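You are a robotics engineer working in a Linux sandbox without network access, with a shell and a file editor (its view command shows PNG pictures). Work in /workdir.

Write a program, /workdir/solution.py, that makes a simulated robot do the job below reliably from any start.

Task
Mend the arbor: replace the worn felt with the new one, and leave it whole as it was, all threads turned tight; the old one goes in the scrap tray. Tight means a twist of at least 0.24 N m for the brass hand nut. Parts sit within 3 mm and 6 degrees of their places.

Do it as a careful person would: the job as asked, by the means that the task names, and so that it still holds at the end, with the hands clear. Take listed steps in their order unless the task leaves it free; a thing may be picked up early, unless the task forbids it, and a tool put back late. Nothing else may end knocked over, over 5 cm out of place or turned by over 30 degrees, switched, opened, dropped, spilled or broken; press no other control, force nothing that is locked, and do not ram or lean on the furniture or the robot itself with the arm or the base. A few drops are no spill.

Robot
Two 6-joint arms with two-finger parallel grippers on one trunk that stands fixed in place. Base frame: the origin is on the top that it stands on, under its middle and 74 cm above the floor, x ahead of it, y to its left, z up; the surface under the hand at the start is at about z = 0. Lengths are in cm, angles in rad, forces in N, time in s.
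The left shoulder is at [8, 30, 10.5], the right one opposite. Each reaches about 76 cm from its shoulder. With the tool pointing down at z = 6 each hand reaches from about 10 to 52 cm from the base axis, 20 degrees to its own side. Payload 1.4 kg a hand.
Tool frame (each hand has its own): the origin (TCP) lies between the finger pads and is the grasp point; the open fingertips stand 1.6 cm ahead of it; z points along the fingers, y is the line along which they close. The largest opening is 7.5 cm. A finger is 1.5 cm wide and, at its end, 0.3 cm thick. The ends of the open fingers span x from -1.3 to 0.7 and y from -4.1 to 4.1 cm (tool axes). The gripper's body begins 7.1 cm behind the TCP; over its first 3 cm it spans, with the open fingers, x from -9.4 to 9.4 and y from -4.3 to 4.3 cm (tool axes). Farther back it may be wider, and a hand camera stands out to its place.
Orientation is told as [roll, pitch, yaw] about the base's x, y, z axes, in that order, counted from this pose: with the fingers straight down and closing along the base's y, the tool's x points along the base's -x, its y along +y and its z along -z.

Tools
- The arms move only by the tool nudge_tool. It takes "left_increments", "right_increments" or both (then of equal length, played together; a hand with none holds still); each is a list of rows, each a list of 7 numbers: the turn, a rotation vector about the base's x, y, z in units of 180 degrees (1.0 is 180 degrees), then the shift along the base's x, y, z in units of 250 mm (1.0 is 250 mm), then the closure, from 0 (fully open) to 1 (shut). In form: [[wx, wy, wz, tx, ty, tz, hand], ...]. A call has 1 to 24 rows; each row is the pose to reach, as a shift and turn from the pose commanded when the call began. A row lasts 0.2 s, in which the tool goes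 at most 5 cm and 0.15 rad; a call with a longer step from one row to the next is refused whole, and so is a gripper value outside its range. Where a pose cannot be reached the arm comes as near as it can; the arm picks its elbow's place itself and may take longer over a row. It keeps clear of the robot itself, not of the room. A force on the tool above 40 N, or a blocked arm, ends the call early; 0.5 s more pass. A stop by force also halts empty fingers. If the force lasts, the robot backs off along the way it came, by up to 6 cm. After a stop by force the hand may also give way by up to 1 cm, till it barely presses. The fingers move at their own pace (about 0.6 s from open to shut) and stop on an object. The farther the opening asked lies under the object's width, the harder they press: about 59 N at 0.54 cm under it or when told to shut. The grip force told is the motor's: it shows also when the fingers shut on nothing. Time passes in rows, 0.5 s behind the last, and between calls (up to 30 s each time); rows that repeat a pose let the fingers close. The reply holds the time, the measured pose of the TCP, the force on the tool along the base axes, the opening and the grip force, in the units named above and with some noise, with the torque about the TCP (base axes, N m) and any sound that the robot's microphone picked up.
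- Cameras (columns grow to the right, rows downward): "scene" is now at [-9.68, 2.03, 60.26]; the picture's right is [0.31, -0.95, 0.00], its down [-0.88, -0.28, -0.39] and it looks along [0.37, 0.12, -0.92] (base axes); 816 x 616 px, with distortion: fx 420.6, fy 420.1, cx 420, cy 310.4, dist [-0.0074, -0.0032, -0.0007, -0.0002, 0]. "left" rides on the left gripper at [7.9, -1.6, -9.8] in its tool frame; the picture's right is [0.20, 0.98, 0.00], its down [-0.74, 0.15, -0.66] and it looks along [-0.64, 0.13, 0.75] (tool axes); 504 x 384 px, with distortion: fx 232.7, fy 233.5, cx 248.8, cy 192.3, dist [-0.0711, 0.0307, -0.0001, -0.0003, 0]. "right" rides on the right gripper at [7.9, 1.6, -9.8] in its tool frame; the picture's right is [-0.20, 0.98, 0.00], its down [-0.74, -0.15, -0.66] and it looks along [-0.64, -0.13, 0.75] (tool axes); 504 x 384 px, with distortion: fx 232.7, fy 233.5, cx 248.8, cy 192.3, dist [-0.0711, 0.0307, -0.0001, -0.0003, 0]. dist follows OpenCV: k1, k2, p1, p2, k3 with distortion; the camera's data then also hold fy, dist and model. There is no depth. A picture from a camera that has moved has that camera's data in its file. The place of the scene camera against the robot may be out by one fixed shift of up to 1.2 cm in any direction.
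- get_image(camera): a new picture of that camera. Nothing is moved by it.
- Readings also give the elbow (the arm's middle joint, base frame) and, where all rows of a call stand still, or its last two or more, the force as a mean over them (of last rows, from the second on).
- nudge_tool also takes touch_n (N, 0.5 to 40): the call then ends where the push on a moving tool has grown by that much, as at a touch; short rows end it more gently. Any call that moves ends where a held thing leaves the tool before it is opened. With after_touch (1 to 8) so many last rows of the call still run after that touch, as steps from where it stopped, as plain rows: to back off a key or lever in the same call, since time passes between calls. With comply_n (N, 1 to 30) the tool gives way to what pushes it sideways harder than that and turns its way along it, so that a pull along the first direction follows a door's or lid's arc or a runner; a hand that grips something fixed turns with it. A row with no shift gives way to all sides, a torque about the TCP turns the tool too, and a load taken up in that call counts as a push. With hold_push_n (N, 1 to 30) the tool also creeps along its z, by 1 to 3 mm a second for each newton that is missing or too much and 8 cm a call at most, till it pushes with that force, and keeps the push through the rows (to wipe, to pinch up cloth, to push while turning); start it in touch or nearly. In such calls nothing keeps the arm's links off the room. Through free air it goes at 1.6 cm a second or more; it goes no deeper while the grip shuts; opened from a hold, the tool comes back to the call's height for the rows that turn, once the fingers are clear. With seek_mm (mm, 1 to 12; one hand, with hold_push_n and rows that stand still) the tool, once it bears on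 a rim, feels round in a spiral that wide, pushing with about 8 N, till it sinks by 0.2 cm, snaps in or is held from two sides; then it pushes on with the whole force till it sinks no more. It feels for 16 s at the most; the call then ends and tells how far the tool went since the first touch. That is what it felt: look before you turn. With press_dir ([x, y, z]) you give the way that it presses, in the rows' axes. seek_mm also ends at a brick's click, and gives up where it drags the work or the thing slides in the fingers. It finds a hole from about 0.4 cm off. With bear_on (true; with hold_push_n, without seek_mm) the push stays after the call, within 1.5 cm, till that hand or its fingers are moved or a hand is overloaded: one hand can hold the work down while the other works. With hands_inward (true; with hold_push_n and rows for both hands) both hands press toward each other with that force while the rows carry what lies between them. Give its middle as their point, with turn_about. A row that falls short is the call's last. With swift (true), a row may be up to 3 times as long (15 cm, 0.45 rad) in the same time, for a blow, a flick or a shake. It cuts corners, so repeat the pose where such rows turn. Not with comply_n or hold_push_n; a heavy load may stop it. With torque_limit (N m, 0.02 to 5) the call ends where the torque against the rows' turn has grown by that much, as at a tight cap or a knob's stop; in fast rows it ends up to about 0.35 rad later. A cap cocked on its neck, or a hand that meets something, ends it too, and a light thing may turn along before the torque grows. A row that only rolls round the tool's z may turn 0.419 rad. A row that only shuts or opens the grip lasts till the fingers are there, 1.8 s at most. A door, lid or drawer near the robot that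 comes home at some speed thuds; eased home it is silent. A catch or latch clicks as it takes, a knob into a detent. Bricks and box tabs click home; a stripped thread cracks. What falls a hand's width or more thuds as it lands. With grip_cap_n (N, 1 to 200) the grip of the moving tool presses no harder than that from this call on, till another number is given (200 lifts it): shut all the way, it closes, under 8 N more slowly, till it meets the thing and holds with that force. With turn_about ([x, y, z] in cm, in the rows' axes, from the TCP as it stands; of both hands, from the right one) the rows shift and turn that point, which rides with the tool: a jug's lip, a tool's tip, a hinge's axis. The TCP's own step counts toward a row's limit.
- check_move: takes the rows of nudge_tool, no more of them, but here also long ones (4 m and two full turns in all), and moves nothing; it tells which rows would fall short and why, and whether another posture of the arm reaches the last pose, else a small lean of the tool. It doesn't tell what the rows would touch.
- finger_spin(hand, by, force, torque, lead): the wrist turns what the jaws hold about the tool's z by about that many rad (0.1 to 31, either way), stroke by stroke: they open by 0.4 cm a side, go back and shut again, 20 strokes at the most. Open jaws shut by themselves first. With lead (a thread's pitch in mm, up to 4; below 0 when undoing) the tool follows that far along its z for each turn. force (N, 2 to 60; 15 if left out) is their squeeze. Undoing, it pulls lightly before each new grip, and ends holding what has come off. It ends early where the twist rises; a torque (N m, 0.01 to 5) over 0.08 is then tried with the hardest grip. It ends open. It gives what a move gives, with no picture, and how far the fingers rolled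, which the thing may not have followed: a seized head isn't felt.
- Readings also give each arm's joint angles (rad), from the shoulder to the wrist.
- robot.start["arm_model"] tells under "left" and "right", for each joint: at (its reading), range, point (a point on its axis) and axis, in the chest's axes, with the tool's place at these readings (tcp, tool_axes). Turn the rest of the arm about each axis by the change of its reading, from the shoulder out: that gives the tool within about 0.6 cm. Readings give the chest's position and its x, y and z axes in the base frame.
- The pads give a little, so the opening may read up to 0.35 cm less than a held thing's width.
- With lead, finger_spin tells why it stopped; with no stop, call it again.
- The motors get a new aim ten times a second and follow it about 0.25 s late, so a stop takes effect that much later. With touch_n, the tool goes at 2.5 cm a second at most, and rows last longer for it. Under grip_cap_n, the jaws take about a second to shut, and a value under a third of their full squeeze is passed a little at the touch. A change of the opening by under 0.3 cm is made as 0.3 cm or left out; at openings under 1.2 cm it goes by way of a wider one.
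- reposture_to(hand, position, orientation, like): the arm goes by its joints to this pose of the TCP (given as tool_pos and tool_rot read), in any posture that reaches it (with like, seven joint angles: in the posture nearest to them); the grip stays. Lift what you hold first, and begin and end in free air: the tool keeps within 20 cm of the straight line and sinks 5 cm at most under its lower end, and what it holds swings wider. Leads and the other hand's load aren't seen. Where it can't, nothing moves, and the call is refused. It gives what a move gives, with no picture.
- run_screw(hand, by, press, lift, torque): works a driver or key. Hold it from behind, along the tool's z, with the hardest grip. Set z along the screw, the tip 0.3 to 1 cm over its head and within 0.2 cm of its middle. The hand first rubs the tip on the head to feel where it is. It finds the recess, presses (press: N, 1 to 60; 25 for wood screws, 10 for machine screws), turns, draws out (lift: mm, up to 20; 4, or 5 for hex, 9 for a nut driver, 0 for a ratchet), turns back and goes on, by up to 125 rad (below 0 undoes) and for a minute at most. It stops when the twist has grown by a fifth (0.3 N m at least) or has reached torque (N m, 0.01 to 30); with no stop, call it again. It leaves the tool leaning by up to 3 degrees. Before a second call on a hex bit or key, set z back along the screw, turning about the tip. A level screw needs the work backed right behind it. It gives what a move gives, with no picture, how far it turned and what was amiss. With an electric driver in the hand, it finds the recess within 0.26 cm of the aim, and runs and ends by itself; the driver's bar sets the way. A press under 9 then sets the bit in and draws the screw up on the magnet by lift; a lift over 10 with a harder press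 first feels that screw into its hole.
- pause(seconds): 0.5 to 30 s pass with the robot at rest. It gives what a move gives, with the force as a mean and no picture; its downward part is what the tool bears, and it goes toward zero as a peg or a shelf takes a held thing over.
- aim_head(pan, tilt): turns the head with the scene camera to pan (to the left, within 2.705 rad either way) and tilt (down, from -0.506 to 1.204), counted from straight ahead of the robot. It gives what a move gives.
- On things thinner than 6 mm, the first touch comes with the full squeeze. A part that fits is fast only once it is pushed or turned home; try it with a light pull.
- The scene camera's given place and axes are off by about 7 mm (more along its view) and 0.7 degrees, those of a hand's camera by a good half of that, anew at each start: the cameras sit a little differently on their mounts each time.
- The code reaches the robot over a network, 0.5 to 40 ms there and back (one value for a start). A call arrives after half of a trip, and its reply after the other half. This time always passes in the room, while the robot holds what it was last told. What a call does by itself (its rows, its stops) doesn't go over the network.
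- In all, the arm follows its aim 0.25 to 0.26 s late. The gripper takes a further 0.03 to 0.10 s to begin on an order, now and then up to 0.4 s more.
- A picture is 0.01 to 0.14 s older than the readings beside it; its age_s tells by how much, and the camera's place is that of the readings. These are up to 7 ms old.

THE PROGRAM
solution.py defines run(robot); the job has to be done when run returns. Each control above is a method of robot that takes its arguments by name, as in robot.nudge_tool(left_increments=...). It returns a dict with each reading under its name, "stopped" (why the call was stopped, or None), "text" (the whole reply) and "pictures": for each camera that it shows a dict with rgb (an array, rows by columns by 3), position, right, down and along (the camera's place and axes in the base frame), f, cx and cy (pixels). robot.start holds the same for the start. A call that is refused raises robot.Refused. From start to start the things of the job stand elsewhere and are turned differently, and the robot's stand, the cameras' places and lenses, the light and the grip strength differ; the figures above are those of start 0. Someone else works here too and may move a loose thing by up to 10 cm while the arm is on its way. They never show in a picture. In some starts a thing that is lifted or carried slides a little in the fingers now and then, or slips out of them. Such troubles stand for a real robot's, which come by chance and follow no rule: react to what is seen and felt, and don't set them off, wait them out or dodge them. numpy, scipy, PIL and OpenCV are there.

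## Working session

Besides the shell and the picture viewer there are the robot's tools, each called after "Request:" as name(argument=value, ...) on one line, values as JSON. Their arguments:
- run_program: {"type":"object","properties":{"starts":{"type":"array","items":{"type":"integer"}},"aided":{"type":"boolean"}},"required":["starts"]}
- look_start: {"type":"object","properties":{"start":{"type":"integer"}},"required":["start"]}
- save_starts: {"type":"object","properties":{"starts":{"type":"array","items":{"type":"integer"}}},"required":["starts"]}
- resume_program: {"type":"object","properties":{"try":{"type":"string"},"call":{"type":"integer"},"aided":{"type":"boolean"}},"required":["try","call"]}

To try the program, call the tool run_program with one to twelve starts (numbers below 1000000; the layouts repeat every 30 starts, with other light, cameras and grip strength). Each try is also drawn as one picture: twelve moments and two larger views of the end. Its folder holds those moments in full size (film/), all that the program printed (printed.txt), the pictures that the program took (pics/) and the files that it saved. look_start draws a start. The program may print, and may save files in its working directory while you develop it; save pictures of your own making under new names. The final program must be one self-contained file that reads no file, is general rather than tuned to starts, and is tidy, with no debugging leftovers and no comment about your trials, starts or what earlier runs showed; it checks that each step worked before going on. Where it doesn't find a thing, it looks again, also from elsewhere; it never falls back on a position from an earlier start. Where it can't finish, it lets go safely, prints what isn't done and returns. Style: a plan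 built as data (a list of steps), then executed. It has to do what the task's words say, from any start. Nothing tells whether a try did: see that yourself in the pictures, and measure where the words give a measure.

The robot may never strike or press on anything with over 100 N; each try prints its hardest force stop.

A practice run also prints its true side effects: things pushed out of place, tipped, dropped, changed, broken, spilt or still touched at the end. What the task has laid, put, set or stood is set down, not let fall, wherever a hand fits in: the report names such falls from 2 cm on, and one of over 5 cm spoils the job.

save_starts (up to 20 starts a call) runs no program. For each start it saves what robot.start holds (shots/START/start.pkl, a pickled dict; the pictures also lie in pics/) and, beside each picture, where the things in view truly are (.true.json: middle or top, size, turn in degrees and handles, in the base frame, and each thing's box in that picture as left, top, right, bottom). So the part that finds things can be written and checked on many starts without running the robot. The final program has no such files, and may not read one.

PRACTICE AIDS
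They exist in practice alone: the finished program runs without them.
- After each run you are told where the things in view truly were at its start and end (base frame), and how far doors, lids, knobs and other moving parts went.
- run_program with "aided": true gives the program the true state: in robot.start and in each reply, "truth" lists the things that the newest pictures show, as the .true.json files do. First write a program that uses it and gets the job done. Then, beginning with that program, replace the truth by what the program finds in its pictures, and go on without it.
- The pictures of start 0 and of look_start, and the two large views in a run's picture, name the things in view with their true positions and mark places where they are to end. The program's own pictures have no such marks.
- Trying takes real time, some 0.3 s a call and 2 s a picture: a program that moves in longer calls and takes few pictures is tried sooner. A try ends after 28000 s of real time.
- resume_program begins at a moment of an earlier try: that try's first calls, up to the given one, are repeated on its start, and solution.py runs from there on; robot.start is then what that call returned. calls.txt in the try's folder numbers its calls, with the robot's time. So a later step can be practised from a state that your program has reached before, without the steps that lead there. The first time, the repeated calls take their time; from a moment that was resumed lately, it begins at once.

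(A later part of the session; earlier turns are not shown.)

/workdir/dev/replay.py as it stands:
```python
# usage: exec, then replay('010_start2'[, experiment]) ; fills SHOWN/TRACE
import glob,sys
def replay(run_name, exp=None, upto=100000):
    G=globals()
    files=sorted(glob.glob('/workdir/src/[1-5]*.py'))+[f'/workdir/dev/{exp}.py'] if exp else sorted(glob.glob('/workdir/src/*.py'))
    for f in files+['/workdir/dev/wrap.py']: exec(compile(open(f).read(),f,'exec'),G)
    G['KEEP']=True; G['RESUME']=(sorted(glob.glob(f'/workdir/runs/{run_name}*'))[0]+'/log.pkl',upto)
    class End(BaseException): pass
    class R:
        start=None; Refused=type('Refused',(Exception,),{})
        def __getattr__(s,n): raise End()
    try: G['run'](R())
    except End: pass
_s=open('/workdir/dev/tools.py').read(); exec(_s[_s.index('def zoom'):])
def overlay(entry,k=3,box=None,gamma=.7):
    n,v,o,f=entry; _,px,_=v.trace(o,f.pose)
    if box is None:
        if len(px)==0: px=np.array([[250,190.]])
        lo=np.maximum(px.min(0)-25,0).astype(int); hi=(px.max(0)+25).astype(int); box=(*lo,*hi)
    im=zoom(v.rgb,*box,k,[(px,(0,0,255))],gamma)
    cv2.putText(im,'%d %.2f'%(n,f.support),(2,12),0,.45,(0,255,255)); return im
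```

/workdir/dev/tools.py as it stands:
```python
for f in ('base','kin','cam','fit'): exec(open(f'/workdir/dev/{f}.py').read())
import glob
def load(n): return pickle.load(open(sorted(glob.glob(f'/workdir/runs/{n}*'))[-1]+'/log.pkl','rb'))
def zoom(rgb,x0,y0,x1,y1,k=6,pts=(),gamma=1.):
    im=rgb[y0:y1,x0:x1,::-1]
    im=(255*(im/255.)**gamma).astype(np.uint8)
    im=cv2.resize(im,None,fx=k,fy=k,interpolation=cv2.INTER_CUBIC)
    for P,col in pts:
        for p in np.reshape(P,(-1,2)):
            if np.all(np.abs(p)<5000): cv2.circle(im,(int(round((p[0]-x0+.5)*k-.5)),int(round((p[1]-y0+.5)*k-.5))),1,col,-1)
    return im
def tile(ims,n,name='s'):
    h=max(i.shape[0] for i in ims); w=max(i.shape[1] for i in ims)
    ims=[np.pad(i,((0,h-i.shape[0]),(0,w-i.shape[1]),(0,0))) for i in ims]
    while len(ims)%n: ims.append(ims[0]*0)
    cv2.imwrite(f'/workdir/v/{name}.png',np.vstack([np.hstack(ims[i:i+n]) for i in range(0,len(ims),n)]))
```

```bash
cd /workdir && cat src/50_job.py
```

```text
# ---------------------------------------------------------------- the job

GRIP_X = -0.15
SOFT_GRIP, FIRM_GRIP, HARDEST_GRIP = 8, 50, 200
HOVER = 16.8
STROKE = 3.2
THREAD_START = 13.05
RUNNING_TORQUE = 0.2
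TIGHTENING_TORQUES = np.linspace(0.75, 0.45, 16)  # as read, with the wrist's friction


def grasp_of(depth):
    """A part's top face in the tool frame, with the fingertips so far down its side."""
    return Pose(np.array([GRIP_X, 0, FINGER_REACH - depth]), TOOL_DOWN)


def apart(a, b):
    return np.linalg.norm((np.asarray(a) - b)[..., :2], axis=-1)


class Job:
    """What is known of the bench, and the things that the hand can do there."""

    def __init__(self, robot):
        self.robot, self.hand = robot, Hand(robot)
        self.arbor = self.tray = self.leaflet = self.bare_mat = None
        self.stack = {part: part.seat + part.height for part in (WORN_FELT, FLANGE, NUT)}
        self.loose, self.missing = {}, set()
        self.held = self.grasp = None

    # ------------------------------------------------------------ looking

    def overview(self):
        view = View(self.robot.get_image(camera='scene')['pictures']['scene'])
        view.mat = view.commonest_tint(grid((0, 28), (-20, 28), 0.7))
        return view

    def cover_fixtures(self, view):
        view.cover(self.leaflet(leaflet_border(n=40)[:, :3]))
        view.cover(self.arbor(np.vstack([circle(0, 0, z, COLLAR_RADIUS, 12)[:, :3] for z in (2, NEW_FELT.seat)])))
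        for part, top in self.stack.items():
            cover_part(view, part, self.arbor @ upright(top * UP))
        return view

    def cover_held(self, view):
        if self.held:
            cover_part(view, self.held, self.hand.tool @ self.grasp)
        return view

    def survey(self):
        view = self.overview()
        found = [find(view, looks, BENCH) for looks in (arbor_looks(self.stack), TRAY_LOOKS, LEAFLET_LOOKS)]
        if any(pose is None for pose in found):
            raise Trouble('the arbor, the tray or the leaflet is not in sight')
        self.arbor, self.tray, self.leaflet = map(levelled, found)
        self.map_mat(self.cover_fixtures(view))
        if not self.spot(NEW_FELT, view, BENCH):
            self.missing.add(NEW_FELT)

    def map_mat(self, view):
        places = grid(*BENCH, 1.5)
        patch = np.vstack([circle(0, 0, 0, radius, 8 * radius)[:, :3] for radius in (1, 2, 3, 4)])
        self.bare_mat = places[view.share(view.likeness(MAT), places[:, None] + patch) > 0.9]

    def spot(self, part, view, area):
        """Note where a loose part lies, if it shows in this area."""
        found = find(view, looks_of(part), area, part.height)
        if found is not None:
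            self.loose[part] = found.p
            self.missing.discard(part)
        return found is not None

    def views(self, near):
        """Views of the bench from one place after another."""
        yield self.hand.look()
        yield self.overview()
        shoulder = self.hand.chain.points[0]
        for place in (near, self.arbor.p, (self.arbor.p + shoulder) / 2 + [6, 3, 0], self.tray.p):
            for roll in (0, 1.5, -1.5):
                if any(self.try_travel([*place[:2], height, roll]) for height in (HOVER, 13, 10)):
                    yield self.hand.look()
            yield self.overview()

    def search(self, part):
        near = self.loose.get(part, self.arbor.p)
        if not any(self.spot(part, self.cover_held(self.cover_fixtures(view)), BENCH) for view in self.views(near)):
            raise Trouble(f'the {part.name} is nowhere to be seen')

    def check_bench(self, view, place, without=None):
        """Make sure that no loose part has been moved to near this place."""
        for part, known in list(self.loose.items()):
            if part not in (WORN_FELT, without) and self.spot(part, view, around(place, 9)) and apart(self.loose[part], known) > 2:
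                raise Trouble(f'the {part.name} has been moved')

    def calibrate(self):
        """Learn where the camera sits on the hand, and how the arm's readings are off, from above the arbor."""
        hand = self.hand
        hand.open()
        toward_shoulder = (hand.chain.points[0] - self.arbor.p) * [1, 1, 0]
        self.travel([*self.arbor.p[:2] + 4 * toward_shoulder[:2] / np.linalg.norm(toward_shoulder), HOVER, 0])
        fit = fit_camera_mount(hand.picture(), hand.told_mount, hand.gap)
        if fit.support < 0.6:
            raise Trouble('the fingers do not show clearly')
        hand.mount = fit.pose
        view = hand.look()
        hand.mat = view.mat = view.commonest_tint(self.bare_mat)
        plate = arbor_looks(self.stack)._replace(yaws=[heading(self.arbor.R[:, 0])])
        fits = [fit_arbor_afresh(view, self.stack, guess) for guess, _ in likely_places(view, plate, around(self.arbor.p, 5))]
        fit = max(fits, key=lambda fit: fit.support, default=None)
        if fit is None or fit.support < 0.6:
            raise Trouble('the hand does not see the arbor')
        hand.learn(self.arbor @ fit.pose.inverse @ hand.tool)
        for roll in (1.4, -1.4):
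            self.travel([*self.arbor.p[:2], HOVER, roll])
            self.sight_arbor(hand.look())

    def sight_arbor(self, view, below=np.inf):
        """The arbor's pose as the hand sees it from where it is."""
        hand, outline = self.hand, arbor_outline(self.stack, high=below)
        start = self.cover_held(view).slid(outline, self.arbor, 5)[0]
        fit = view.fit(outline, self.arbor, spread(0.15, 0.006), start, hand.tool.p)
        if fit.support < 0.55:
            raise Trouble('the arbor does not look as it should')
        true_tool = self.arbor @ fit.pose.inverse @ hand.tool
        if not self.held:
            hand.learn(true_tool)
        return hand.tool @ true_tool.inverse @ self.arbor

    def gauge(self, part):
        """See how high the topmost part sits on the spindle; returns the arbor's pose."""
        view = self.hand.look()
        arbor = self.sight_arbor(view, part.seat + 0.01)
        view, outline = view.from_pose(self.hand.tool @ self.hand.mount), part_outline(part)
        expected = arbor @ upright(self.stack[part] * UP)
        fit = view.fit(outline, expected, spread(0.04, 0.01, height=0.5), view.slid(outline, expected, 6)[0])
        if fit.support < 0.5:
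            raise Trouble(f'the {part.name} does not show on the spindle')
        self.stack[part] = arbor.inverse(fit.pose.p)[2]
        return arbor

    def check_grasp(self):
        """See how the held part lies in the fingers; returns the view."""
        hand, part = self.hand, self.held
        if hand.gap < 1.5 * part.radius:
            raise Slip(f'the {part.name} is no longer in the fingers')
        view = hand.look()
        local = View(view.picture, hand.mount)
        outline = part_outline(part, min(1, (hand.gap + 0.15) / (2 * part.radius)) if part.soft else 1)
        loose = [0.4, 0.02, 0.3, 0.01, 0.08, 0.01]
        fit = local.fit(outline, self.grasp, loose, local.slid(outline, self.grasp, 6)[0])
        if fit.support < 0.7:
            guesses = [self.grasp.moved([0, 0, sag], [0, tilt, 0]) for sag in (0, 0.5) for tilt in (-0.3, -0.15, 0, 0.15, 0.3)]
            fit = max((local.fit(outline, guess, loose, local.slid(outline, guess, 20)[0]) for guess in guesses), key=lambda fit: fit.support)
        if fit.support < 0.5:
            raise Trouble(f'the {part.name} lies askew in the fingers')
        self.grasp = fit.pose
        return view

    # ------------------------------------------------------------ getting about

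    def solids(self, without=None):
        x, y, z = TRAY
        solids = [box(self.arbor, [0, 0, BOLT_TOP / 2], [*PLATE[:2], BOLT_TOP / 2]),
                  post(self.arbor.p, 0, NEW_FELT.seat, 2.6), post(self.arbor.p, 0, SPINDLE_TOP, 1.2),
                  post([0, 0], 0, 8, 5.7), post([0, 0], 0, 60, 3.5), post(self.hand.chain.points[0], 0, 20, 6.),
                  box(self.leaflet.moved(0, LEAFLET_LEAN * self.leaflet.R[:, 1]), [6, 0, LEAFLET_LENGTH / 2 - 3],
                      [7, LEAFLET_HALF_WIDTH + 0.5, LEAFLET_LENGTH / 2 + 3])]
        for side in (-1, 1):
            solids += [box(self.tray, [side * x, 0, z / 2], [0.4, y, z / 2]), box(self.tray, [0, side * y, z / 2], [x, 0.4, z / 2])]
        solids += [post(self.arbor.p, 0, top, part.radius) for part, top in self.stack.items()]
        return solids + [post(top, 0, top[2], part.radius) for part, top in self.loose.items() if part is not without]

    def router(self, gap=None, without=None):
        shape = hand_shape(self.hand.gap if gap is None else gap)
        if self.held:
            rims = [circle(0, 0, z, share * self.held.radius, 14)[:, :3] for z in (0, -self.held.height) for share in (0.5, 1)]
            shape = np.vstack([shape, self.grasp(np.vstack(rims))])
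        return Router(self.hand, shape, self.solids(without))

    def try_travel(self, station):
        way = self.router().route(np.array(station, float))
        if way:
            self.hand.go(*way, pace=3.2)
        return bool(way)

    def travel(self, station):
        if not self.try_travel(station):
            raise Trouble('there is no clear way')

    def landing(self, stations, router, merit=0.):
        """The best of these low stations to which the hand can come straight down."""
        above = np.c_[stations[:, :2], np.full(len(stations), TRAVEL_HEIGHTS[0]), stations[:, 3]]
        room = np.min([router.clearance(stations + share * (above - stations)) for share in np.linspace(0, 1, 4)], 0)
        merit = merit + np.minimum(room, 2.5) + 2 * np.minimum(room, 0.6) - 0.3 * np.abs(stations[:, 3])
        usable = (room > 0.1) & router.reachable(stations) & router.reachable(above)
        for best in np.flatnonzero(usable)[np.argsort(-merit[usable])][:30]:
            if self.hand.can_follow(router.poses(np.array([above[best], stations[best]]))):
                return above[best], stations[best]
        raise Trouble('the hand cannot get down there')

    def tool_for(self, top, grasp, yaw):
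        """The tool pose at which a part, so grasped, stands upright with its top face here."""
        tool = pointing_down([0, 0, 0], yaw)
        R = rotation(np.cross(tool.R @ grasp.R[:, 2], UP)) @ tool.R
        return Pose(top - R @ grasp.p, R)

    def on_axis(self, arbor, top, grasp, roll):
        yaw = self.hand.chain.bearing(self.arbor.p) + roll
        return arbor @ self.arbor.inverse @ self.tool_for(self.arbor(top * UP), grasp, yaw)

    def steer(self, aim, tolerance, tries=4):
        """Look and move until the tool is where aim() wants it."""
        for _ in range(tries):
            goal = aim()
            shift, turn = self.hand.tool.way_to(goal)
            if np.linalg.norm(shift * [1, 1, 0.6]) < tolerance and np.linalg.norm(turn[:2]) < 0.015:
                break
            self.hand.go(goal, pace=1., dither=True)
        return goal

    def rise_to(self, height, pace=1.):
        if self.hand.tool.p[2] < height - 0.3:
            self.hand.rise(height - self.hand.tool.p[2], pace=pace)

    # ------------------------------------------------------------ taking and laying down

    def grip(self, part, grasp, force=None):
        self.hand.shut(force or (SOFT_GRIP if part.soft else FIRM_GRIP))
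        if not 0.8 < self.hand.gap / (2 * part.radius) < 1.04:
            raise Trouble(f'the fingers did not close on the {part.name}')
        self.held, self.grasp = part, grasp

    def let_go(self):
        self.hand.open(2 * self.held.radius + 1.3)
        self.held = self.grasp = None

    def fetch(self, part):
        if self.held is part and part not in self.stack:
            return
        if part not in self.stack:
            self.pick_up(part)
        elif part is NUT:
            self.unscrew()
        else:
            self.take_off(part)

    def lift_off(self):
        del self.stack[self.held]
        self.rise_to(HOVER, 0.8)
        self.check_grasp()

    def take_off(self, part):
        hand, grasp = self.hand, grasp_of(part.grip_depth)
        hand.open()
        self.travel([*self.arbor.p[:2], HOVER, 0])
        self.steer(lambda: self.on_axis(self.sight_arbor(hand.look()), self.stack[part], grasp, 0), 0.1)
        self.grip(part, grasp)
        self.lift_off()

    def pick_up(self, part):
        hand = self.hand
        hand.open()
        if part in self.missing:
            self.search(part)
        rolls = np.linspace(-ROLL_LIMIT, ROLL_LIMIT, 21)
        depths = np.array([part.grip_depth, 0.8])
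        stations = np.array([[*self.loose[part] + (FINGER_REACH - depth) * UP, roll] for depth in depths for roll in rolls])
        above, low = self.landing(stations, self.router(without=part), np.repeat(depths, len(rolls)))
        self.travel(above)
        depth, yaw = self.loose[part][2] + FINGER_REACH - low[2], heading(-hand.tool.R[:, 0])

        def aim(height):
            view = self.cover_fixtures(hand.look())
            self.check_bench(view, low, part)
            if not self.spot(part, view, around(low, 2.5)):
                self.missing.add(part)
                raise Trouble(f'the {part.name} is not where it was')
            return self.tool_for(self.loose[part] + height * UP, grasp_of(depth), yaw)
        hand.go(self.steer(lambda: aim(depth + 0.5), 0.15).moved(-(depth + 0.5) * UP), pace=0.6)
        hand.go(aim(0), pace=0.6)
        self.grip(part, grasp_of(depth))
        del self.loose[part]
        self.rise_to(TRAVEL_HEIGHTS[0])
        self.check_grasp()

    def come_over(self, places, floor, merit=0.):
        """Carry the held part to above the best of these places; returns where its top face is to go."""
        top = floor + self.held.height
        rolls = np.linspace(-1.6, 1.6, 9)
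        stations = np.array([[*place[:2], top + self.grasp.p[2], roll] for place in places for roll in rolls])
        above, low = self.landing(stations, self.router(OPENING), np.repeat(merit + np.zeros(len(places)), len(rolls)))
        self.travel(above)
        return np.array([*low[:2], top])

    def set_down(self, top):
        hand, part = self.hand, self.held
        goal = self.tool_for(top, self.grasp, heading(-hand.tool.R[:, 0]))
        hand.go(goal.moved(UP), pace=1.5)
        hand.go(goal.moved(-0.15 * UP), pace=0.3)
        self.let_go()
        self.loose[part] = top
        self.rise_to(TRAVEL_HEIGHTS[0], 1.5)

    def lay_aside(self, part):
        self.fetch(part)
        places = self.bare_mat[apart(self.bare_mat, self.arbor.p) < 20]
        crowding = sum(np.maximum(0, 10 - apart(places, top)) for top in self.loose.values())
        openness = (apart(places[:, None], self.bare_mat) < 5).sum(1) / 20
        top = self.come_over(places, 0., openness - crowding - 0.1 * apart(places, self.arbor.p))
        self.check_bench(self.cover_held(self.cover_fixtures(self.check_grasp())), top)
        self.set_down(top)

    def scrap(self, part):
        self.fetch(part)
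        top = self.come_over([self.tray.p], TRAY_FLOOR)
        tray = find(self.cover_held(self.cover_fixtures(self.check_grasp())), TRAY_LOOKS, around(top, 2.5))
        if tray is None:
            raise Trouble('the tray is not where it was')
        self.tray = levelled(tray)
        self.set_down(np.r_[tray.p[:2], top[2]])

    # ------------------------------------------------------------ the spindle

    def aim_over_spindle(self, underside, roll):
        arbor = self.sight_arbor(self.check_grasp())
        return self.on_axis(arbor, underside + self.held.height, self.grasp, roll)

    def enter_spindle(self, roll):
        """Bring the held part's hole onto the spindle's end, circling a little as it comes down."""
        hand = self.hand
        self.travel([*self.arbor.p[:2], HOVER + 0.3, roll])
        for circling in (0.1, 0.2, 0.3):
            self.steer(lambda: self.aim_over_spindle(SPINDLE_TOP + 0.35, roll), 0.05, 5)
            start, turns = hand.tool, np.linspace(0, 1, 17)[1:]
            hand.go(*(start.moved([*circling * np.sin(np.pi * turn) * np.array([np.cos(19 * turn), np.sin(19 * turn)]), -0.95 * turn]) for turn in turns))
            if hand.tool.way_to(self.aim_over_spindle(SPINDLE_TOP - 0.22, roll))[0][2] > 0:
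                return
            hand.rise(1., pace=0.4)
        raise Trouble(f'the {self.held.name} does not go onto the spindle')

    def slip_on(self, part):
        hand = self.hand
        if part not in self.stack:
            self.fetch(part)
            self.enter_spindle(0)
            hand.go(self.on_axis(self.arbor, part.seat + part.height - 0.1, self.grasp, 0), pace=0.4)
            self.let_go()
            self.stack[part] = part.seat + part.height
        self.rise_to(part.seat + part.height + 3.5, 1.5)
        self.gauge(part)
        if abs(self.stack[part] - part.height - part.seat) > 0.25:
            raise Trouble(f'the {part.name} is not on its seat')
        self.stack[part] = part.seat + part.height
        self.rise_to(HOVER, 1.5)

    # ------------------------------------------------------------ the thread

    def turn_nut(self, angle, sink=0., step=0.14, **options):
        """Turn the held nut about its axis, following the thread. Returns why it stopped early."""
        start = self.hand.tool
        hub = start(self.grasp.p)
        poses = [start.moved((share * angle * THREAD_PITCH / (2 * np.pi) - sink) * UP, share * angle * UP, hub)
                 for share in np.linspace(0, 1, 1 + int(np.ceil(abs(angle) / step)))[1:]]
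        stopped = self.hand.follow(poses, **options)
        turned = wrap(start.way_to(self.hand.tool)[1][2] - angle / 2) + angle / 2
        self.stack[NUT] = max(NUT.seat + NUT.height, self.stack[NUT] + turned * THREAD_PITCH / (2 * np.pi))
        return stopped

    def regrip_nut(self, roll, force=FIRM_GRIP):
        hand, grasp = self.hand, grasp_of(NUT.grip_depth)
        if self.held:
            self.let_go()
            now = self.router().station(hand.tool)[3]
            rolls = np.linspace(now, roll, 2 + int(abs(roll - now) / 0.143))[1:]
            hand.go(*(self.on_axis(self.arbor, self.stack[NUT], grasp, between) for between in rolls))
        else:
            hand.open()
            self.travel([*self.arbor.p[:2], HOVER + 0.3, roll])
        for _ in range(3):
            arbor = self.gauge(NUT)
            goal = self.on_axis(arbor, self.stack[NUT], grasp, roll)
            miss = np.linalg.norm(goal.p - hand.tool.p)
            if miss > 0.12:
                hand.go(goal, pace=1.)
            if miss < 0.5:
                break
        self.grip(NUT, grasp, force)

    def nut_comes_off(self):
        """Pull lightly; the hand goes back if the nut stays."""
        hand, start = self.hand, self.hand.tool
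        hand.rise(0.6, pace=0.2)
        if hand.tool.p[2] - start.p[2] > 0.35:
            return True
        hand.rise(-0.6, pace=0.3)
        return False

    def unscrew(self):
        for _ in range(24):
            self.regrip_nut(-STROKE / 2)
            self.turn_nut(STROKE)
            if self.stack[NUT] - NUT.height > THREAD_START - 0.2 and self.nut_comes_off():
                return self.lift_off()
        raise Trouble('the nut does not come off')

    def screw_on(self, part):
        if part not in self.stack:
            self.fetch(part)
            self.enter_spindle(STROKE / 2)
            self.stack[part] = THREAD_START + part.height
            self.turn_nut(-STROKE)
        for _ in range(24):
            self.regrip_nut(STROKE / 2)
            last = self.stack[part] - part.height - part.seat < 0.12
            if self.turn_nut(-STROKE, 0.1, 0.05 if last else 0.14, torque_limit=RUNNING_TORQUE) and last:
                return
        raise Trouble('the nut does not run down to its seat')

    def twist_nut(self, torque):
        """Turn the nut on by small steps until it bears this torque. Returns whether it did so at once."""
        turned = 0.
        while self.hand.moment[2] < torque and turned < 0.5:
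            step = 0.06 if self.hand.moment[2] < RUNNING_TORQUE and turned > 0.1 else 0.02
            self.turn_nut(-step)
            turned += step
        return turned < 0.2

    def tighten(self, part):
        stood = False
        for torque in TIGHTENING_TORQUES:
            self.regrip_nut(0.3, HARDEST_GRIP)
            stood, stood_before = self.twist_nut(torque), stood
            if stood and stood_before:
                return self.let_go()
        raise Trouble('the nut does not get tight')

    # ------------------------------------------------------------ ending and mending

    def withdraw(self):
        self.hand.open()
        self.rise_to(HOVER + 0.5)

    def recover(self, trouble):
        """Come back to a state from which a step can be tried again."""
        hand, part = self.hand, self.held
        if part and (part in self.stack or hand.gap < 1.5 * part.radius or isinstance(trouble, Slip)):
            self.let_go()
            if part not in self.stack:
                self.missing.add(part)
        if self.arbor:
            self.rise_to(HOVER if apart(hand.tool.p, self.arbor.p) < 3 else TRAVEL_HEIGHTS[0])
```

View /workdir/start0/pics/000_scene.png

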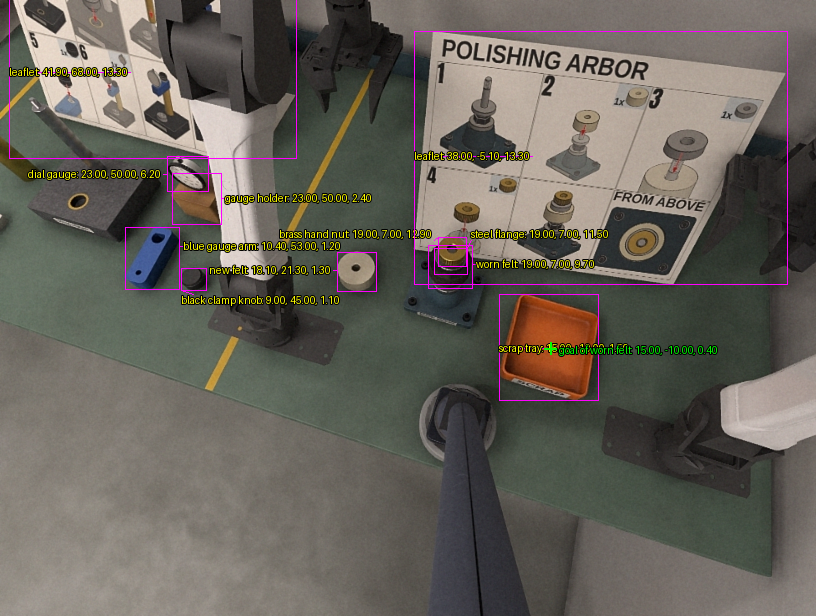

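```bash
cd /workdir && ls runs | tail -12; cat dev/t2.py dev/collect.py; cat /tmp/b.py; ls /tmp/*.pkl; sed -n 1,60p runs/026_start5*/trace.txt | cut -c1-200
```

```text
020_start2
021_start2
022_start2
023_start2
024_start2
025_start2
026_start0
026_start1
026_start3
026_start4
026_start5
026_start6
import sys,glob,pickle,json,time
for f in sorted(glob.glob('/workdir/src/[1-8]*.py')): exec(open(f).read())
np.set_printoptions(precision=2, suppress=True, linewidth=170)
def load(n): return pickle.load(open(sorted(glob.glob(f'/workdir/runs/{n}*'))[-1]+'/log.pkl','rb'))
src=open('/workdir/dev/tools.py').read(); exec(src[src.index('def zoom'):])
def read_pose(r,side='left'): return Pose(np.array(r[side+'_tool_pos']),Rotation.from_euler('xyz',r[side+'_tool_rot']).as_matrix()@TOOL_DOWN)
def shot(s):
    st=pickle.load(open(f'/workdir/shots/{s}/start.pkl','rb'))
    T={}
    for cam in ('right','left','scene'):
        for t in json.load(open(f'/workdir/shots/{s}/pics/000_{cam}.true.json'))['things']:
            if t['name']=='leaflet' and t['centre'][1]>45: continue
            T[t['name']]=t
    return st,T
# collect held-over-spindle and gauge pictures with truth -> /tmp/data_RUN.pkl
exec(open('/workdir/dev/replay.py').read())
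import os
def collect(name):
    src=open(f'/workdir/runs/{name}/solution.py').read()
    G={'__name__':'m'}; exec(compile(src,'s','exec'),G)
    G['KEEP']=True; G['RESUME']=(f'/workdir/runs/{name}/log.pkl',10**6)
    Job=G['Job']; out=[]
    f=Job.sight_arbor
    def g(self,view,below=1e9):
        r=f(self,view,below); n=len(G['LOG'])-1
        T={t['name']:t for t in G['LOG'][n][2].get('truth',[])}
        out.append(dict(n=n,picture=view.picture,mount=tuple(self.hand.mount),tool=tuple(view.pose@self.hand.mount.inverse),gap=self.hand.gap,held=self.held and self.held.name,grasp=self.held and tuple(self.grasp),
            stack={p.name:z for p,z in self.stack.items()},arbor=tuple(self.arbor),seen=tuple(r),truth=T,below=below,mat=self.hand.mat))
        return r
    Job.sight_arbor=g
    class End(BaseException): pass
    class R:
        start=None; Refused=type('Refused',(Exception,),{})
        def __getattr__(s,n): raise End()
    try: G['run'](R())
    except End: pass
    import pickle; pickle.dump(out,open(f'/tmp/data_{name}.pkl','wb')); print(name,len(out))
for n in sys.argv[1:]: collect(n)
exec(open('/workdir/dev/t2.py').read())
PARTS={p.name:p for p in (NUT,FLANGE,WORN_FELT,NEW_FELT)}
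def data(name):
    D=pickle.load(open(f'/tmp/data_{name}.pkl','rb'))
    for d in D:
        for k in ('mount','tool','arbor','seen','grasp'): d[k]=d[k] and Pose(*d[k])
        d['stack']={PARTS[k]:z for k,z in d['stack'].items()}; d['held']=d['held'] and PARTS[d['held']]
    return D
def view_of(d,V=None):
    v=(V or View)(d['picture'],d['tool']@d['mount'],d['mat']); cover_hand(v,d['tool'],d['gap'])
    if d['held']: cover_part(v,d['held'],d['tool']@d['grasp'])
    return v
def gammaView(g):
    class V(View):
        @cached_property
        def gradient(self):
            lin=255*(self.rgb.astype(np.float32)/255)**g
            red, green, blue = cv2.split(cv2.GaussianBlur(lin, (0, 0), 0.6))
            grey = (red + green + blue) / 3
            channels = np.dstack([grey, 1.5 * (red - green), 1.5 * (blue - (red + green) / 2)])
            level = 8*g * (cv2.GaussianBlur(grey, (0, 0), 9) + 20/g**2)[..., None]
            return [cv2.Sobel(channels, cv2.CV_32F, dx, 1 - dx) / level for dx in (1, 0)]
    return V
def silhouette(part,squash=1.):
    def outline(eye):
        edges,(_,_,low,high,radius)=wall_edges(part,0,eye)
        near=edges[:,:2]@eye[:2]>radius**2
        keep=np.where(edges[:,2]>high-1e-6,~near,np.where(edges[:,2]<low+1e-6,near,True))
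        return edges[keep]*np.tile([1,squash,1],2)
    return outline
/tmp/data_015_start2.pkl
/tmp/data_026_start0.pkl
/tmp/data_026_start5.pkl
/tmp/data_026_start6.pkl
 #1 pic scene [('new f', [24.2, 28.2, 1.3], 0), ('steel', [19.0, 7.0, 11.5], 0), ('brass', [19.0, 7.0, 12.9], 0), ('worn ', [19.0, 7.0, 9.7], 0)]
 find BLUE [18.79  8.33 -0.08] tilt[0.5 0.2] [(0.9, 425), (0.27, 417), (0.38, 413), (0.34, 420)]
 find ORANGE [14.97 -8.57  0.22] tilt[0.2 0.2] [(0.75, 96), (0.67, 96), (0.68, 96), (0.7, 96)]
 find PAPER [30.63  5.47  0.17] tilt[0.4 0.6] [(0.72, 120), (0.17, 120), (0.21, 117), (0.26, 120)]
 find CREAM [24.11 29.59  2.34] tilt[0.1 0.1] [(0.99, 122)]
 #2 t4 n1 d [0. 0. 0.] w0.00 -> [30.76 29.7  11.69] yaw-0.002 F [-1.1, -0.4, 0.4] Mz 0.01 gap 7.49
travel (16.75,11.78,16.80,0)
  #3 t6 n10 d [-14.01 -17.92   5.11] w-1.03 -> [16.68 11.91 16.77] yaw-1.035 F [-0.9, 2.9, -0.5] Mz -0.02 gap 7.49
 #4 pic left
 #5 pic left
travel (18.79,8.33,16.80,1.40)
  #6 t11 n14 d [ 2.07 -6.14  0.43] w1.42 -> [18.81  5.65 17.3 ] yaw0.382 F [0.7, -1.0, 1.4] Mz 0.01 gap 7.49
 #7 pic left
 arbor [-0.   -0.   -0.04] tilt[-0.   0.1] [(0.86, 390)] tool [18.72  8.16 16.93]
travel (18.79,8.33,16.80,-1.40)
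  #8 t16 n20 d [-0.47  0.16 -0.26] w-2.79 -> [18.39  5.73 16.96] yaw-2.407 F [0.7, -1.3, 0.5] Mz 0.06 gap 7.49
 #9 pic left
 arbor [ 0.02 -0.14  0.06] tilt[-0.   0.2] [(0.89, 389)] tool [18.92  8.4  16.69]
unscrew
 regrip_nut -1.60
   #10 t16 n1 d [0. 0. 0.] w0.00 -> [18.39  5.72 16.96] yaw-2.407 F [-0.2, -0.2, 0.0] Mz 0.03 gap 7.49
  travel (18.79,8.33,17.10,-1.60)
    #11 t18 n2 d [-0.02 -0.15  0.46] w-0.21 -> [18.33  5.6  17.35] yaw-2.618 F [-0.2, -1.6, 1.2] Mz 0.04 gap 7.49
    #12 pic left
    arbor [ 0.02 -0.13  0.04] tilt[-0.1  0.2] [(0.85, 270)] tool [18.88  8.26 17.03]
   gauge 13.96 [(0.96, 119)]
   #13 t19 n3 d [ 0.06  0.02 -2.87] w0.00 -> [18.33  5.68 14.54] yaw-2.618 F [-0.6, -0.8, -0.4] Mz 0.0 gap 7.49
    #14 pic left
    arbor [ 0.03 -0.08  0.04] tilt[-0.   0.2] [(0.84, 270)] tool [18.84  8.41 14.19]
   gauge 13.93 [(0.9, 116)]
   #15 t20 n1 d [ 0.1  -0.04 -0.07] w0.00 -> [18.42  5.59 14.53] yaw-2.618 F [-0.2, 0.5, 0.4] Mz 0.06 gap 7.49
    #16 t22 n1 d [0. 0. 0.] w0.00 -> [18.47  5.66 14.45] yaw-2.615 F [0.9, -0.5, 1.1] Mz 0.05 gap 3.53
 turn_nut 3.20
   #17 t27 n23 d [0.22 0.15 0.21] w-3.08 -> [18.69  5.72 14.47] yaw0.571 F [2.4, -1.6, -0.5] Mz -0.08 gap 3.53
 regrip_nut -1.60
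    #18 t28 n1 d [0. 0. 0.] w0.00 -> [18.68  5.73 14.47] yaw0.581 F [0.2, -0.7, -0.5] Mz -0.04 gap 4.94
   #19 t33 n23 d [-0.14 -0.21  0.06] w3.08 -> [18.59  5.54 14.7 ] yaw-2.609 F [-0.1, 0.4, -1.5] Mz 0.05 gap 4.94
    #20 pic left [('brass', [19.0, 7.0, 13.0], 0)]
    arbor [-0.03 -0.07  0.04] tilt[-0.   0.1] [(0.83, 266)] tool [19.1   8.26 14.35]
   gauge 14.02 [(0.83, 116)]
   #21 t34 n1 d [-0.23  0.08 -0.12] w-0.01 -> [18.39  5.67 14.66] yaw-2.615 F [1.9, -4.7, 1.6] Mz 0.02 gap 4.94
    #22 t35 n1 d [0. 0. 0.] w0.00 -> [18.37  5.63 14.65] yaw-2.617 F [1.6, -1.7, 1.8] Mz 0.04 gap 3.53
 turn_nut 3.20
   #23 t40 n23 d [0.23 0.15 0.2 ] w-3.08 -> [18.68  5.74 14.64] yaw0.574 F [-2.8, 4.0, -5.6] Mz -0.11 gap 3.53
 regrip_nut -1.60
    #24 t41 n1 d [0. 0. 0.] w0.00 -> [18.66  5.69 14.71] yaw0.583 F [1.6, -2.5, 0.0] Mz -0.02 gap 4.9
   #25 t46 n23 d [-0.13 -0.19 -0.08] w3.08 -> [18.55  5.52 14.68] yaw-2.609 F [0.6, -2.5, 1.2] Mz 0.06 gap 4.9
    #26 pic left [('brass', [19.0, 7.0, 13.1], 0)]
    arbor [-0.05 -0.07  0.04] tilt[-0.   0.1] [(0.83, 264)] tool [19.08  8.31 14.3 ]
   gauge 14.11 [(0.91, 116)]
   #27 t47 n1 d [-0.22  0.05  0.02] w-0.01 -> [18.3   5.65 14.74] yaw-2.620 F [1.0, -2.6, 1.4] Mz 0.0 gap 4.9
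    #28 t48 n1 d [0. 0. 0.] w0.00 -> [18.29  5.58 14.71] yaw-2.625 F [0.5, -0.6, 1.4] Mz 0.02 gap 3.5
 turn_nut 3.20
   #29 t53 n23 d [0.23 0.15 0.19] w-3.08 -> [18.75  5.77 14.74] yaw0.580 F [2.0, -4.1, 2.2] Mz -0.08 gap 3.5
 regrip_nut -1.60
    #30 t54 n1 d [0. 0. 0.] w0.00 -> [18.55  5.81 14.78] yaw0.579 F [1.0, -0.8, -0.8] Mz 0.01 gap 5.02
   #31 t59 n23 d [-0.04 -0.31 -0.05] w3.08 -> [18.44  5.46 14.87] yaw-2.613 F [0.6, 0.8, -1.0] Mz 0.01 gap 5.02
    #32 pic left [('brass', [19.0, 7.0, 13.2], 0)]
    arbor [-0.04 -0.07  0.01] tilt[-0.   0.1] [(0.82, 266)] tool [19.    8.23 14.48]
   gauge 14.20 [(0.85, 115)]
```

```bash
cd /workdir && for s in 5 6; do echo == $s; awk '/^screw_on/{f=1} f' runs/026_start$s/trace.txt | grep -E "turn_nut|gauge|brass|twist|^tighten" | cut -c1-110 | awk '/turn_nut -3.2/{g=1} g' | head -48 | tr -s ' ' | paste -sd' ' | cut -c1-1900; done
```

```text
== 5

== 6
```

```bash
cd /workdir && for s in 5 6; do echo == $s; n=$(grep -n "screw_on" runs/026_start$s/trace.txt | tail -1 | cut -d: -f1); tail -n +$n runs/026_start$s/trace.txt | grep -E "turn_nut|gauge|brass|twist|tighten" | grep -v "turn_nut -0.0" | sed 's/pic left//; s/\[19.0, 7.0,//' | cut -c1-70 | tail -n 62 | tr -s ' ' | paste -sd' ' | cut -c1-1900; done
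```

```text
== 5

== 6
tail: invalid number of lines: ‘+’
tail: invalid number of lines: ‘+’
```

```bash
cd /workdir && for s in 5 6; do echo == $s; n=$(grep -n "enter_spindle 1.6" runs/026_start$s/trace.txt | tail -1 | cut -d: -f1); tail -n +$n runs/026_start$s/trace.txt | grep -E "turn_nut|gauge|brass|twist|tighten" | grep -v "turn_nut -0.0" | sed 's/pic left//; s/\[19.0, 7.0,//' | cut -c1-70 | tail -n 62 | tr -s ' ' | paste -sd' ' | cut -c1-1900; done
```

```text
== 5
 #273 [('brass', [18.7, 6.8, 14.4], 2)]  #275 [('brass', [18.7, 6.8, 15.0], 2)]  #277 [('brass', [18.8, 6.7, 15.1], 2)]  #279 [('brass', [18.9, 6.9, 14.9], 1)]  #281 [('brass', [18.8, 6.8, 14.9], 2)]  #283 [('brass', [18.9, 6.7, 15.0], 2)]  #286 [('brass', [18.8, 6.8, 14.4], 2)]  #288 [('brass', [18.8, 6.8, 15.0], 2)]  #290 [('brass', [18.8, 6.7, 14.9], 2)]  #292 [('brass', [18.8, 6.9, 15.0], 2)]  #294 [('brass', [18.8, 6.9, 14.9], 2)]  #296 [('brass', [18.9, 6.7, 14.9], 2)]  #299 [('brass', [18.9, 6.9, 14.3], 2)] turn_nut -3.20  #303 [('brass', 13.9], 0)]  gauge 14.86 [(0.79, 108)] turn_nut -3.20 0.10 0.14  #309 [('brass', 13.8], 0)]  gauge 14.76 [(0.84, 116)] turn_nut -3.20 0.10 0.14  #315 [('brass', 13.7], 0)]  gauge 14.66 [(0.76, 109)] turn_nut -3.20 0.10 0.14  #321 [('brass', 13.6], 0)]  gauge 14.57 [(0.82, 107)] turn_nut -3.20 0.10 0.14  gauge 14.49 [(0.85, 109)] turn_nut -3.20 0.10 0.14  #333 [('brass', 13.5], 0)]  gauge 14.41 [(0.88, 110)] turn_nut -3.20 0.10 0.14  #339 [('brass', 13.4], 0)]  gauge 14.30 [(0.86, 109)] turn_nut -3.20 0.10 0.14  #345 [('brass', 13.3], 0)]  gauge 14.24 [(0.85, 114)] turn_nut -3.20 0.10 0.14  #351 [('brass', 13.2], 0)]  gauge 14.16 [(0.86, 111)] turn_nut -3.20 0.10 0.14  #357 [('brass', 13.1], 0)]  gauge 14.06 [(0.88, 110)] turn_nut -3.20 0.10 0.14  #363 [('brass',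 13.0], 0)]  gauge 13.97 [(0.81, 109)] turn_nut -3.20 0.10 0.05  #371 [('steel', 11.4], 0), ('brass', [19.0, 7.0, 12.9], 0)]  gauge 13.89 [(0.85, 110)] turn_nut -3.20 0.10 0.05 turn_nut = stopped in row 8 (left hand): the torque grew by the amount  gauge 13.90 [(0.87, 116)] twist_nut 0.75 twist_nut = False  gauge 13.88 [(0.88, 111)] twist_nut 0.73 twist_nut = False  gauge 13.89 [(0.88, 116)] twist_nut 0.71 twist_nut = True  gauge 13.87 [(0.91, 112)] twist_nut 0.69 twist_nut = True
== 6
 #195 [('brass', [19.0, 7.3, 16.2], 1)]  #197 [('brass', [18.9, 6.9, 14.8], 1)]  #199 [('brass', [18.8, 6.9, 14.9], 2)]  #201 [('brass', [18.9, 6.9, 15.0], 2)]  #203 [('brass', [18.8, 6.9, 14.8], 1)]  #206 [('brass', [18.9, 6.9, 14.3], 1)] turn_nut -3.20  #210 [('brass', 13.9], 0)]  gauge 14.78 [(0.92, 115)] turn_nut -3.20 0.10 0.14  #216 [('brass', 13.8], 0)]  gauge 14.70 [(0.94, 116)] turn_nut -3.20 0.10 0.14  #222 [('brass', 13.7], 0)]  gauge 14.61 [(0.9, 116)] turn_nut -3.20 0.10 0.14  gauge 14.54 [(0.91, 109)] turn_nut -3.20 0.10 0.14  #234 [('brass', 13.6], 0)]  gauge 14.44 [(0.9, 116)] turn_nut -3.20 0.10 0.14  #240 [('brass', 13.5], 0)]  gauge 14.35 [(0.9, 115)] turn_nut -3.20 0.10 0.14  #246 [('brass', 13.4], 0)]  gauge 14.27 [(0.89, 116)] turn_nut -3.20 0.10 0.14  #252 [('brass', 13.3], 0)]  gauge 14.17 [(0.89, 115)] turn_nut -3.20 0.10 0.14  #258 [('brass', 13.2], 0)]  gauge 14.10 [(0.84, 114)] turn_nut -3.20 0.10 0.14  #263 [('brass', 13.1], 0)]  gauge 14.02 [(0.88, 109)] turn_nut -3.20 0.10 0.14  #269 [('brass', 13.0], 0)]  gauge 13.91 [(0.91, 116)] turn_nut -3.20 0.10 0.05  gauge 13.81 [(0.93, 116)] turn_nut -3.20 0.10 0.05 turn_nut = stopped in row 11 (left hand): the torque grew by the amoun  #283 [('steel', 11.4], 0), ('brass', [19.0, 7.0, 12.9], 0)]  gauge 13.88 [(0.93, 115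)] twist_nut 0.75 twist_nut = False  gauge 13.88 [(0.93, 115)] twist_nut 0.73 twist_nut = False  gauge 13.88 [(0.89, 111)] twist_nut 0.71 twist_nut = True  gauge 13.89 [(0.87, 115)] twist_nut 0.69 twist_nut = True
```

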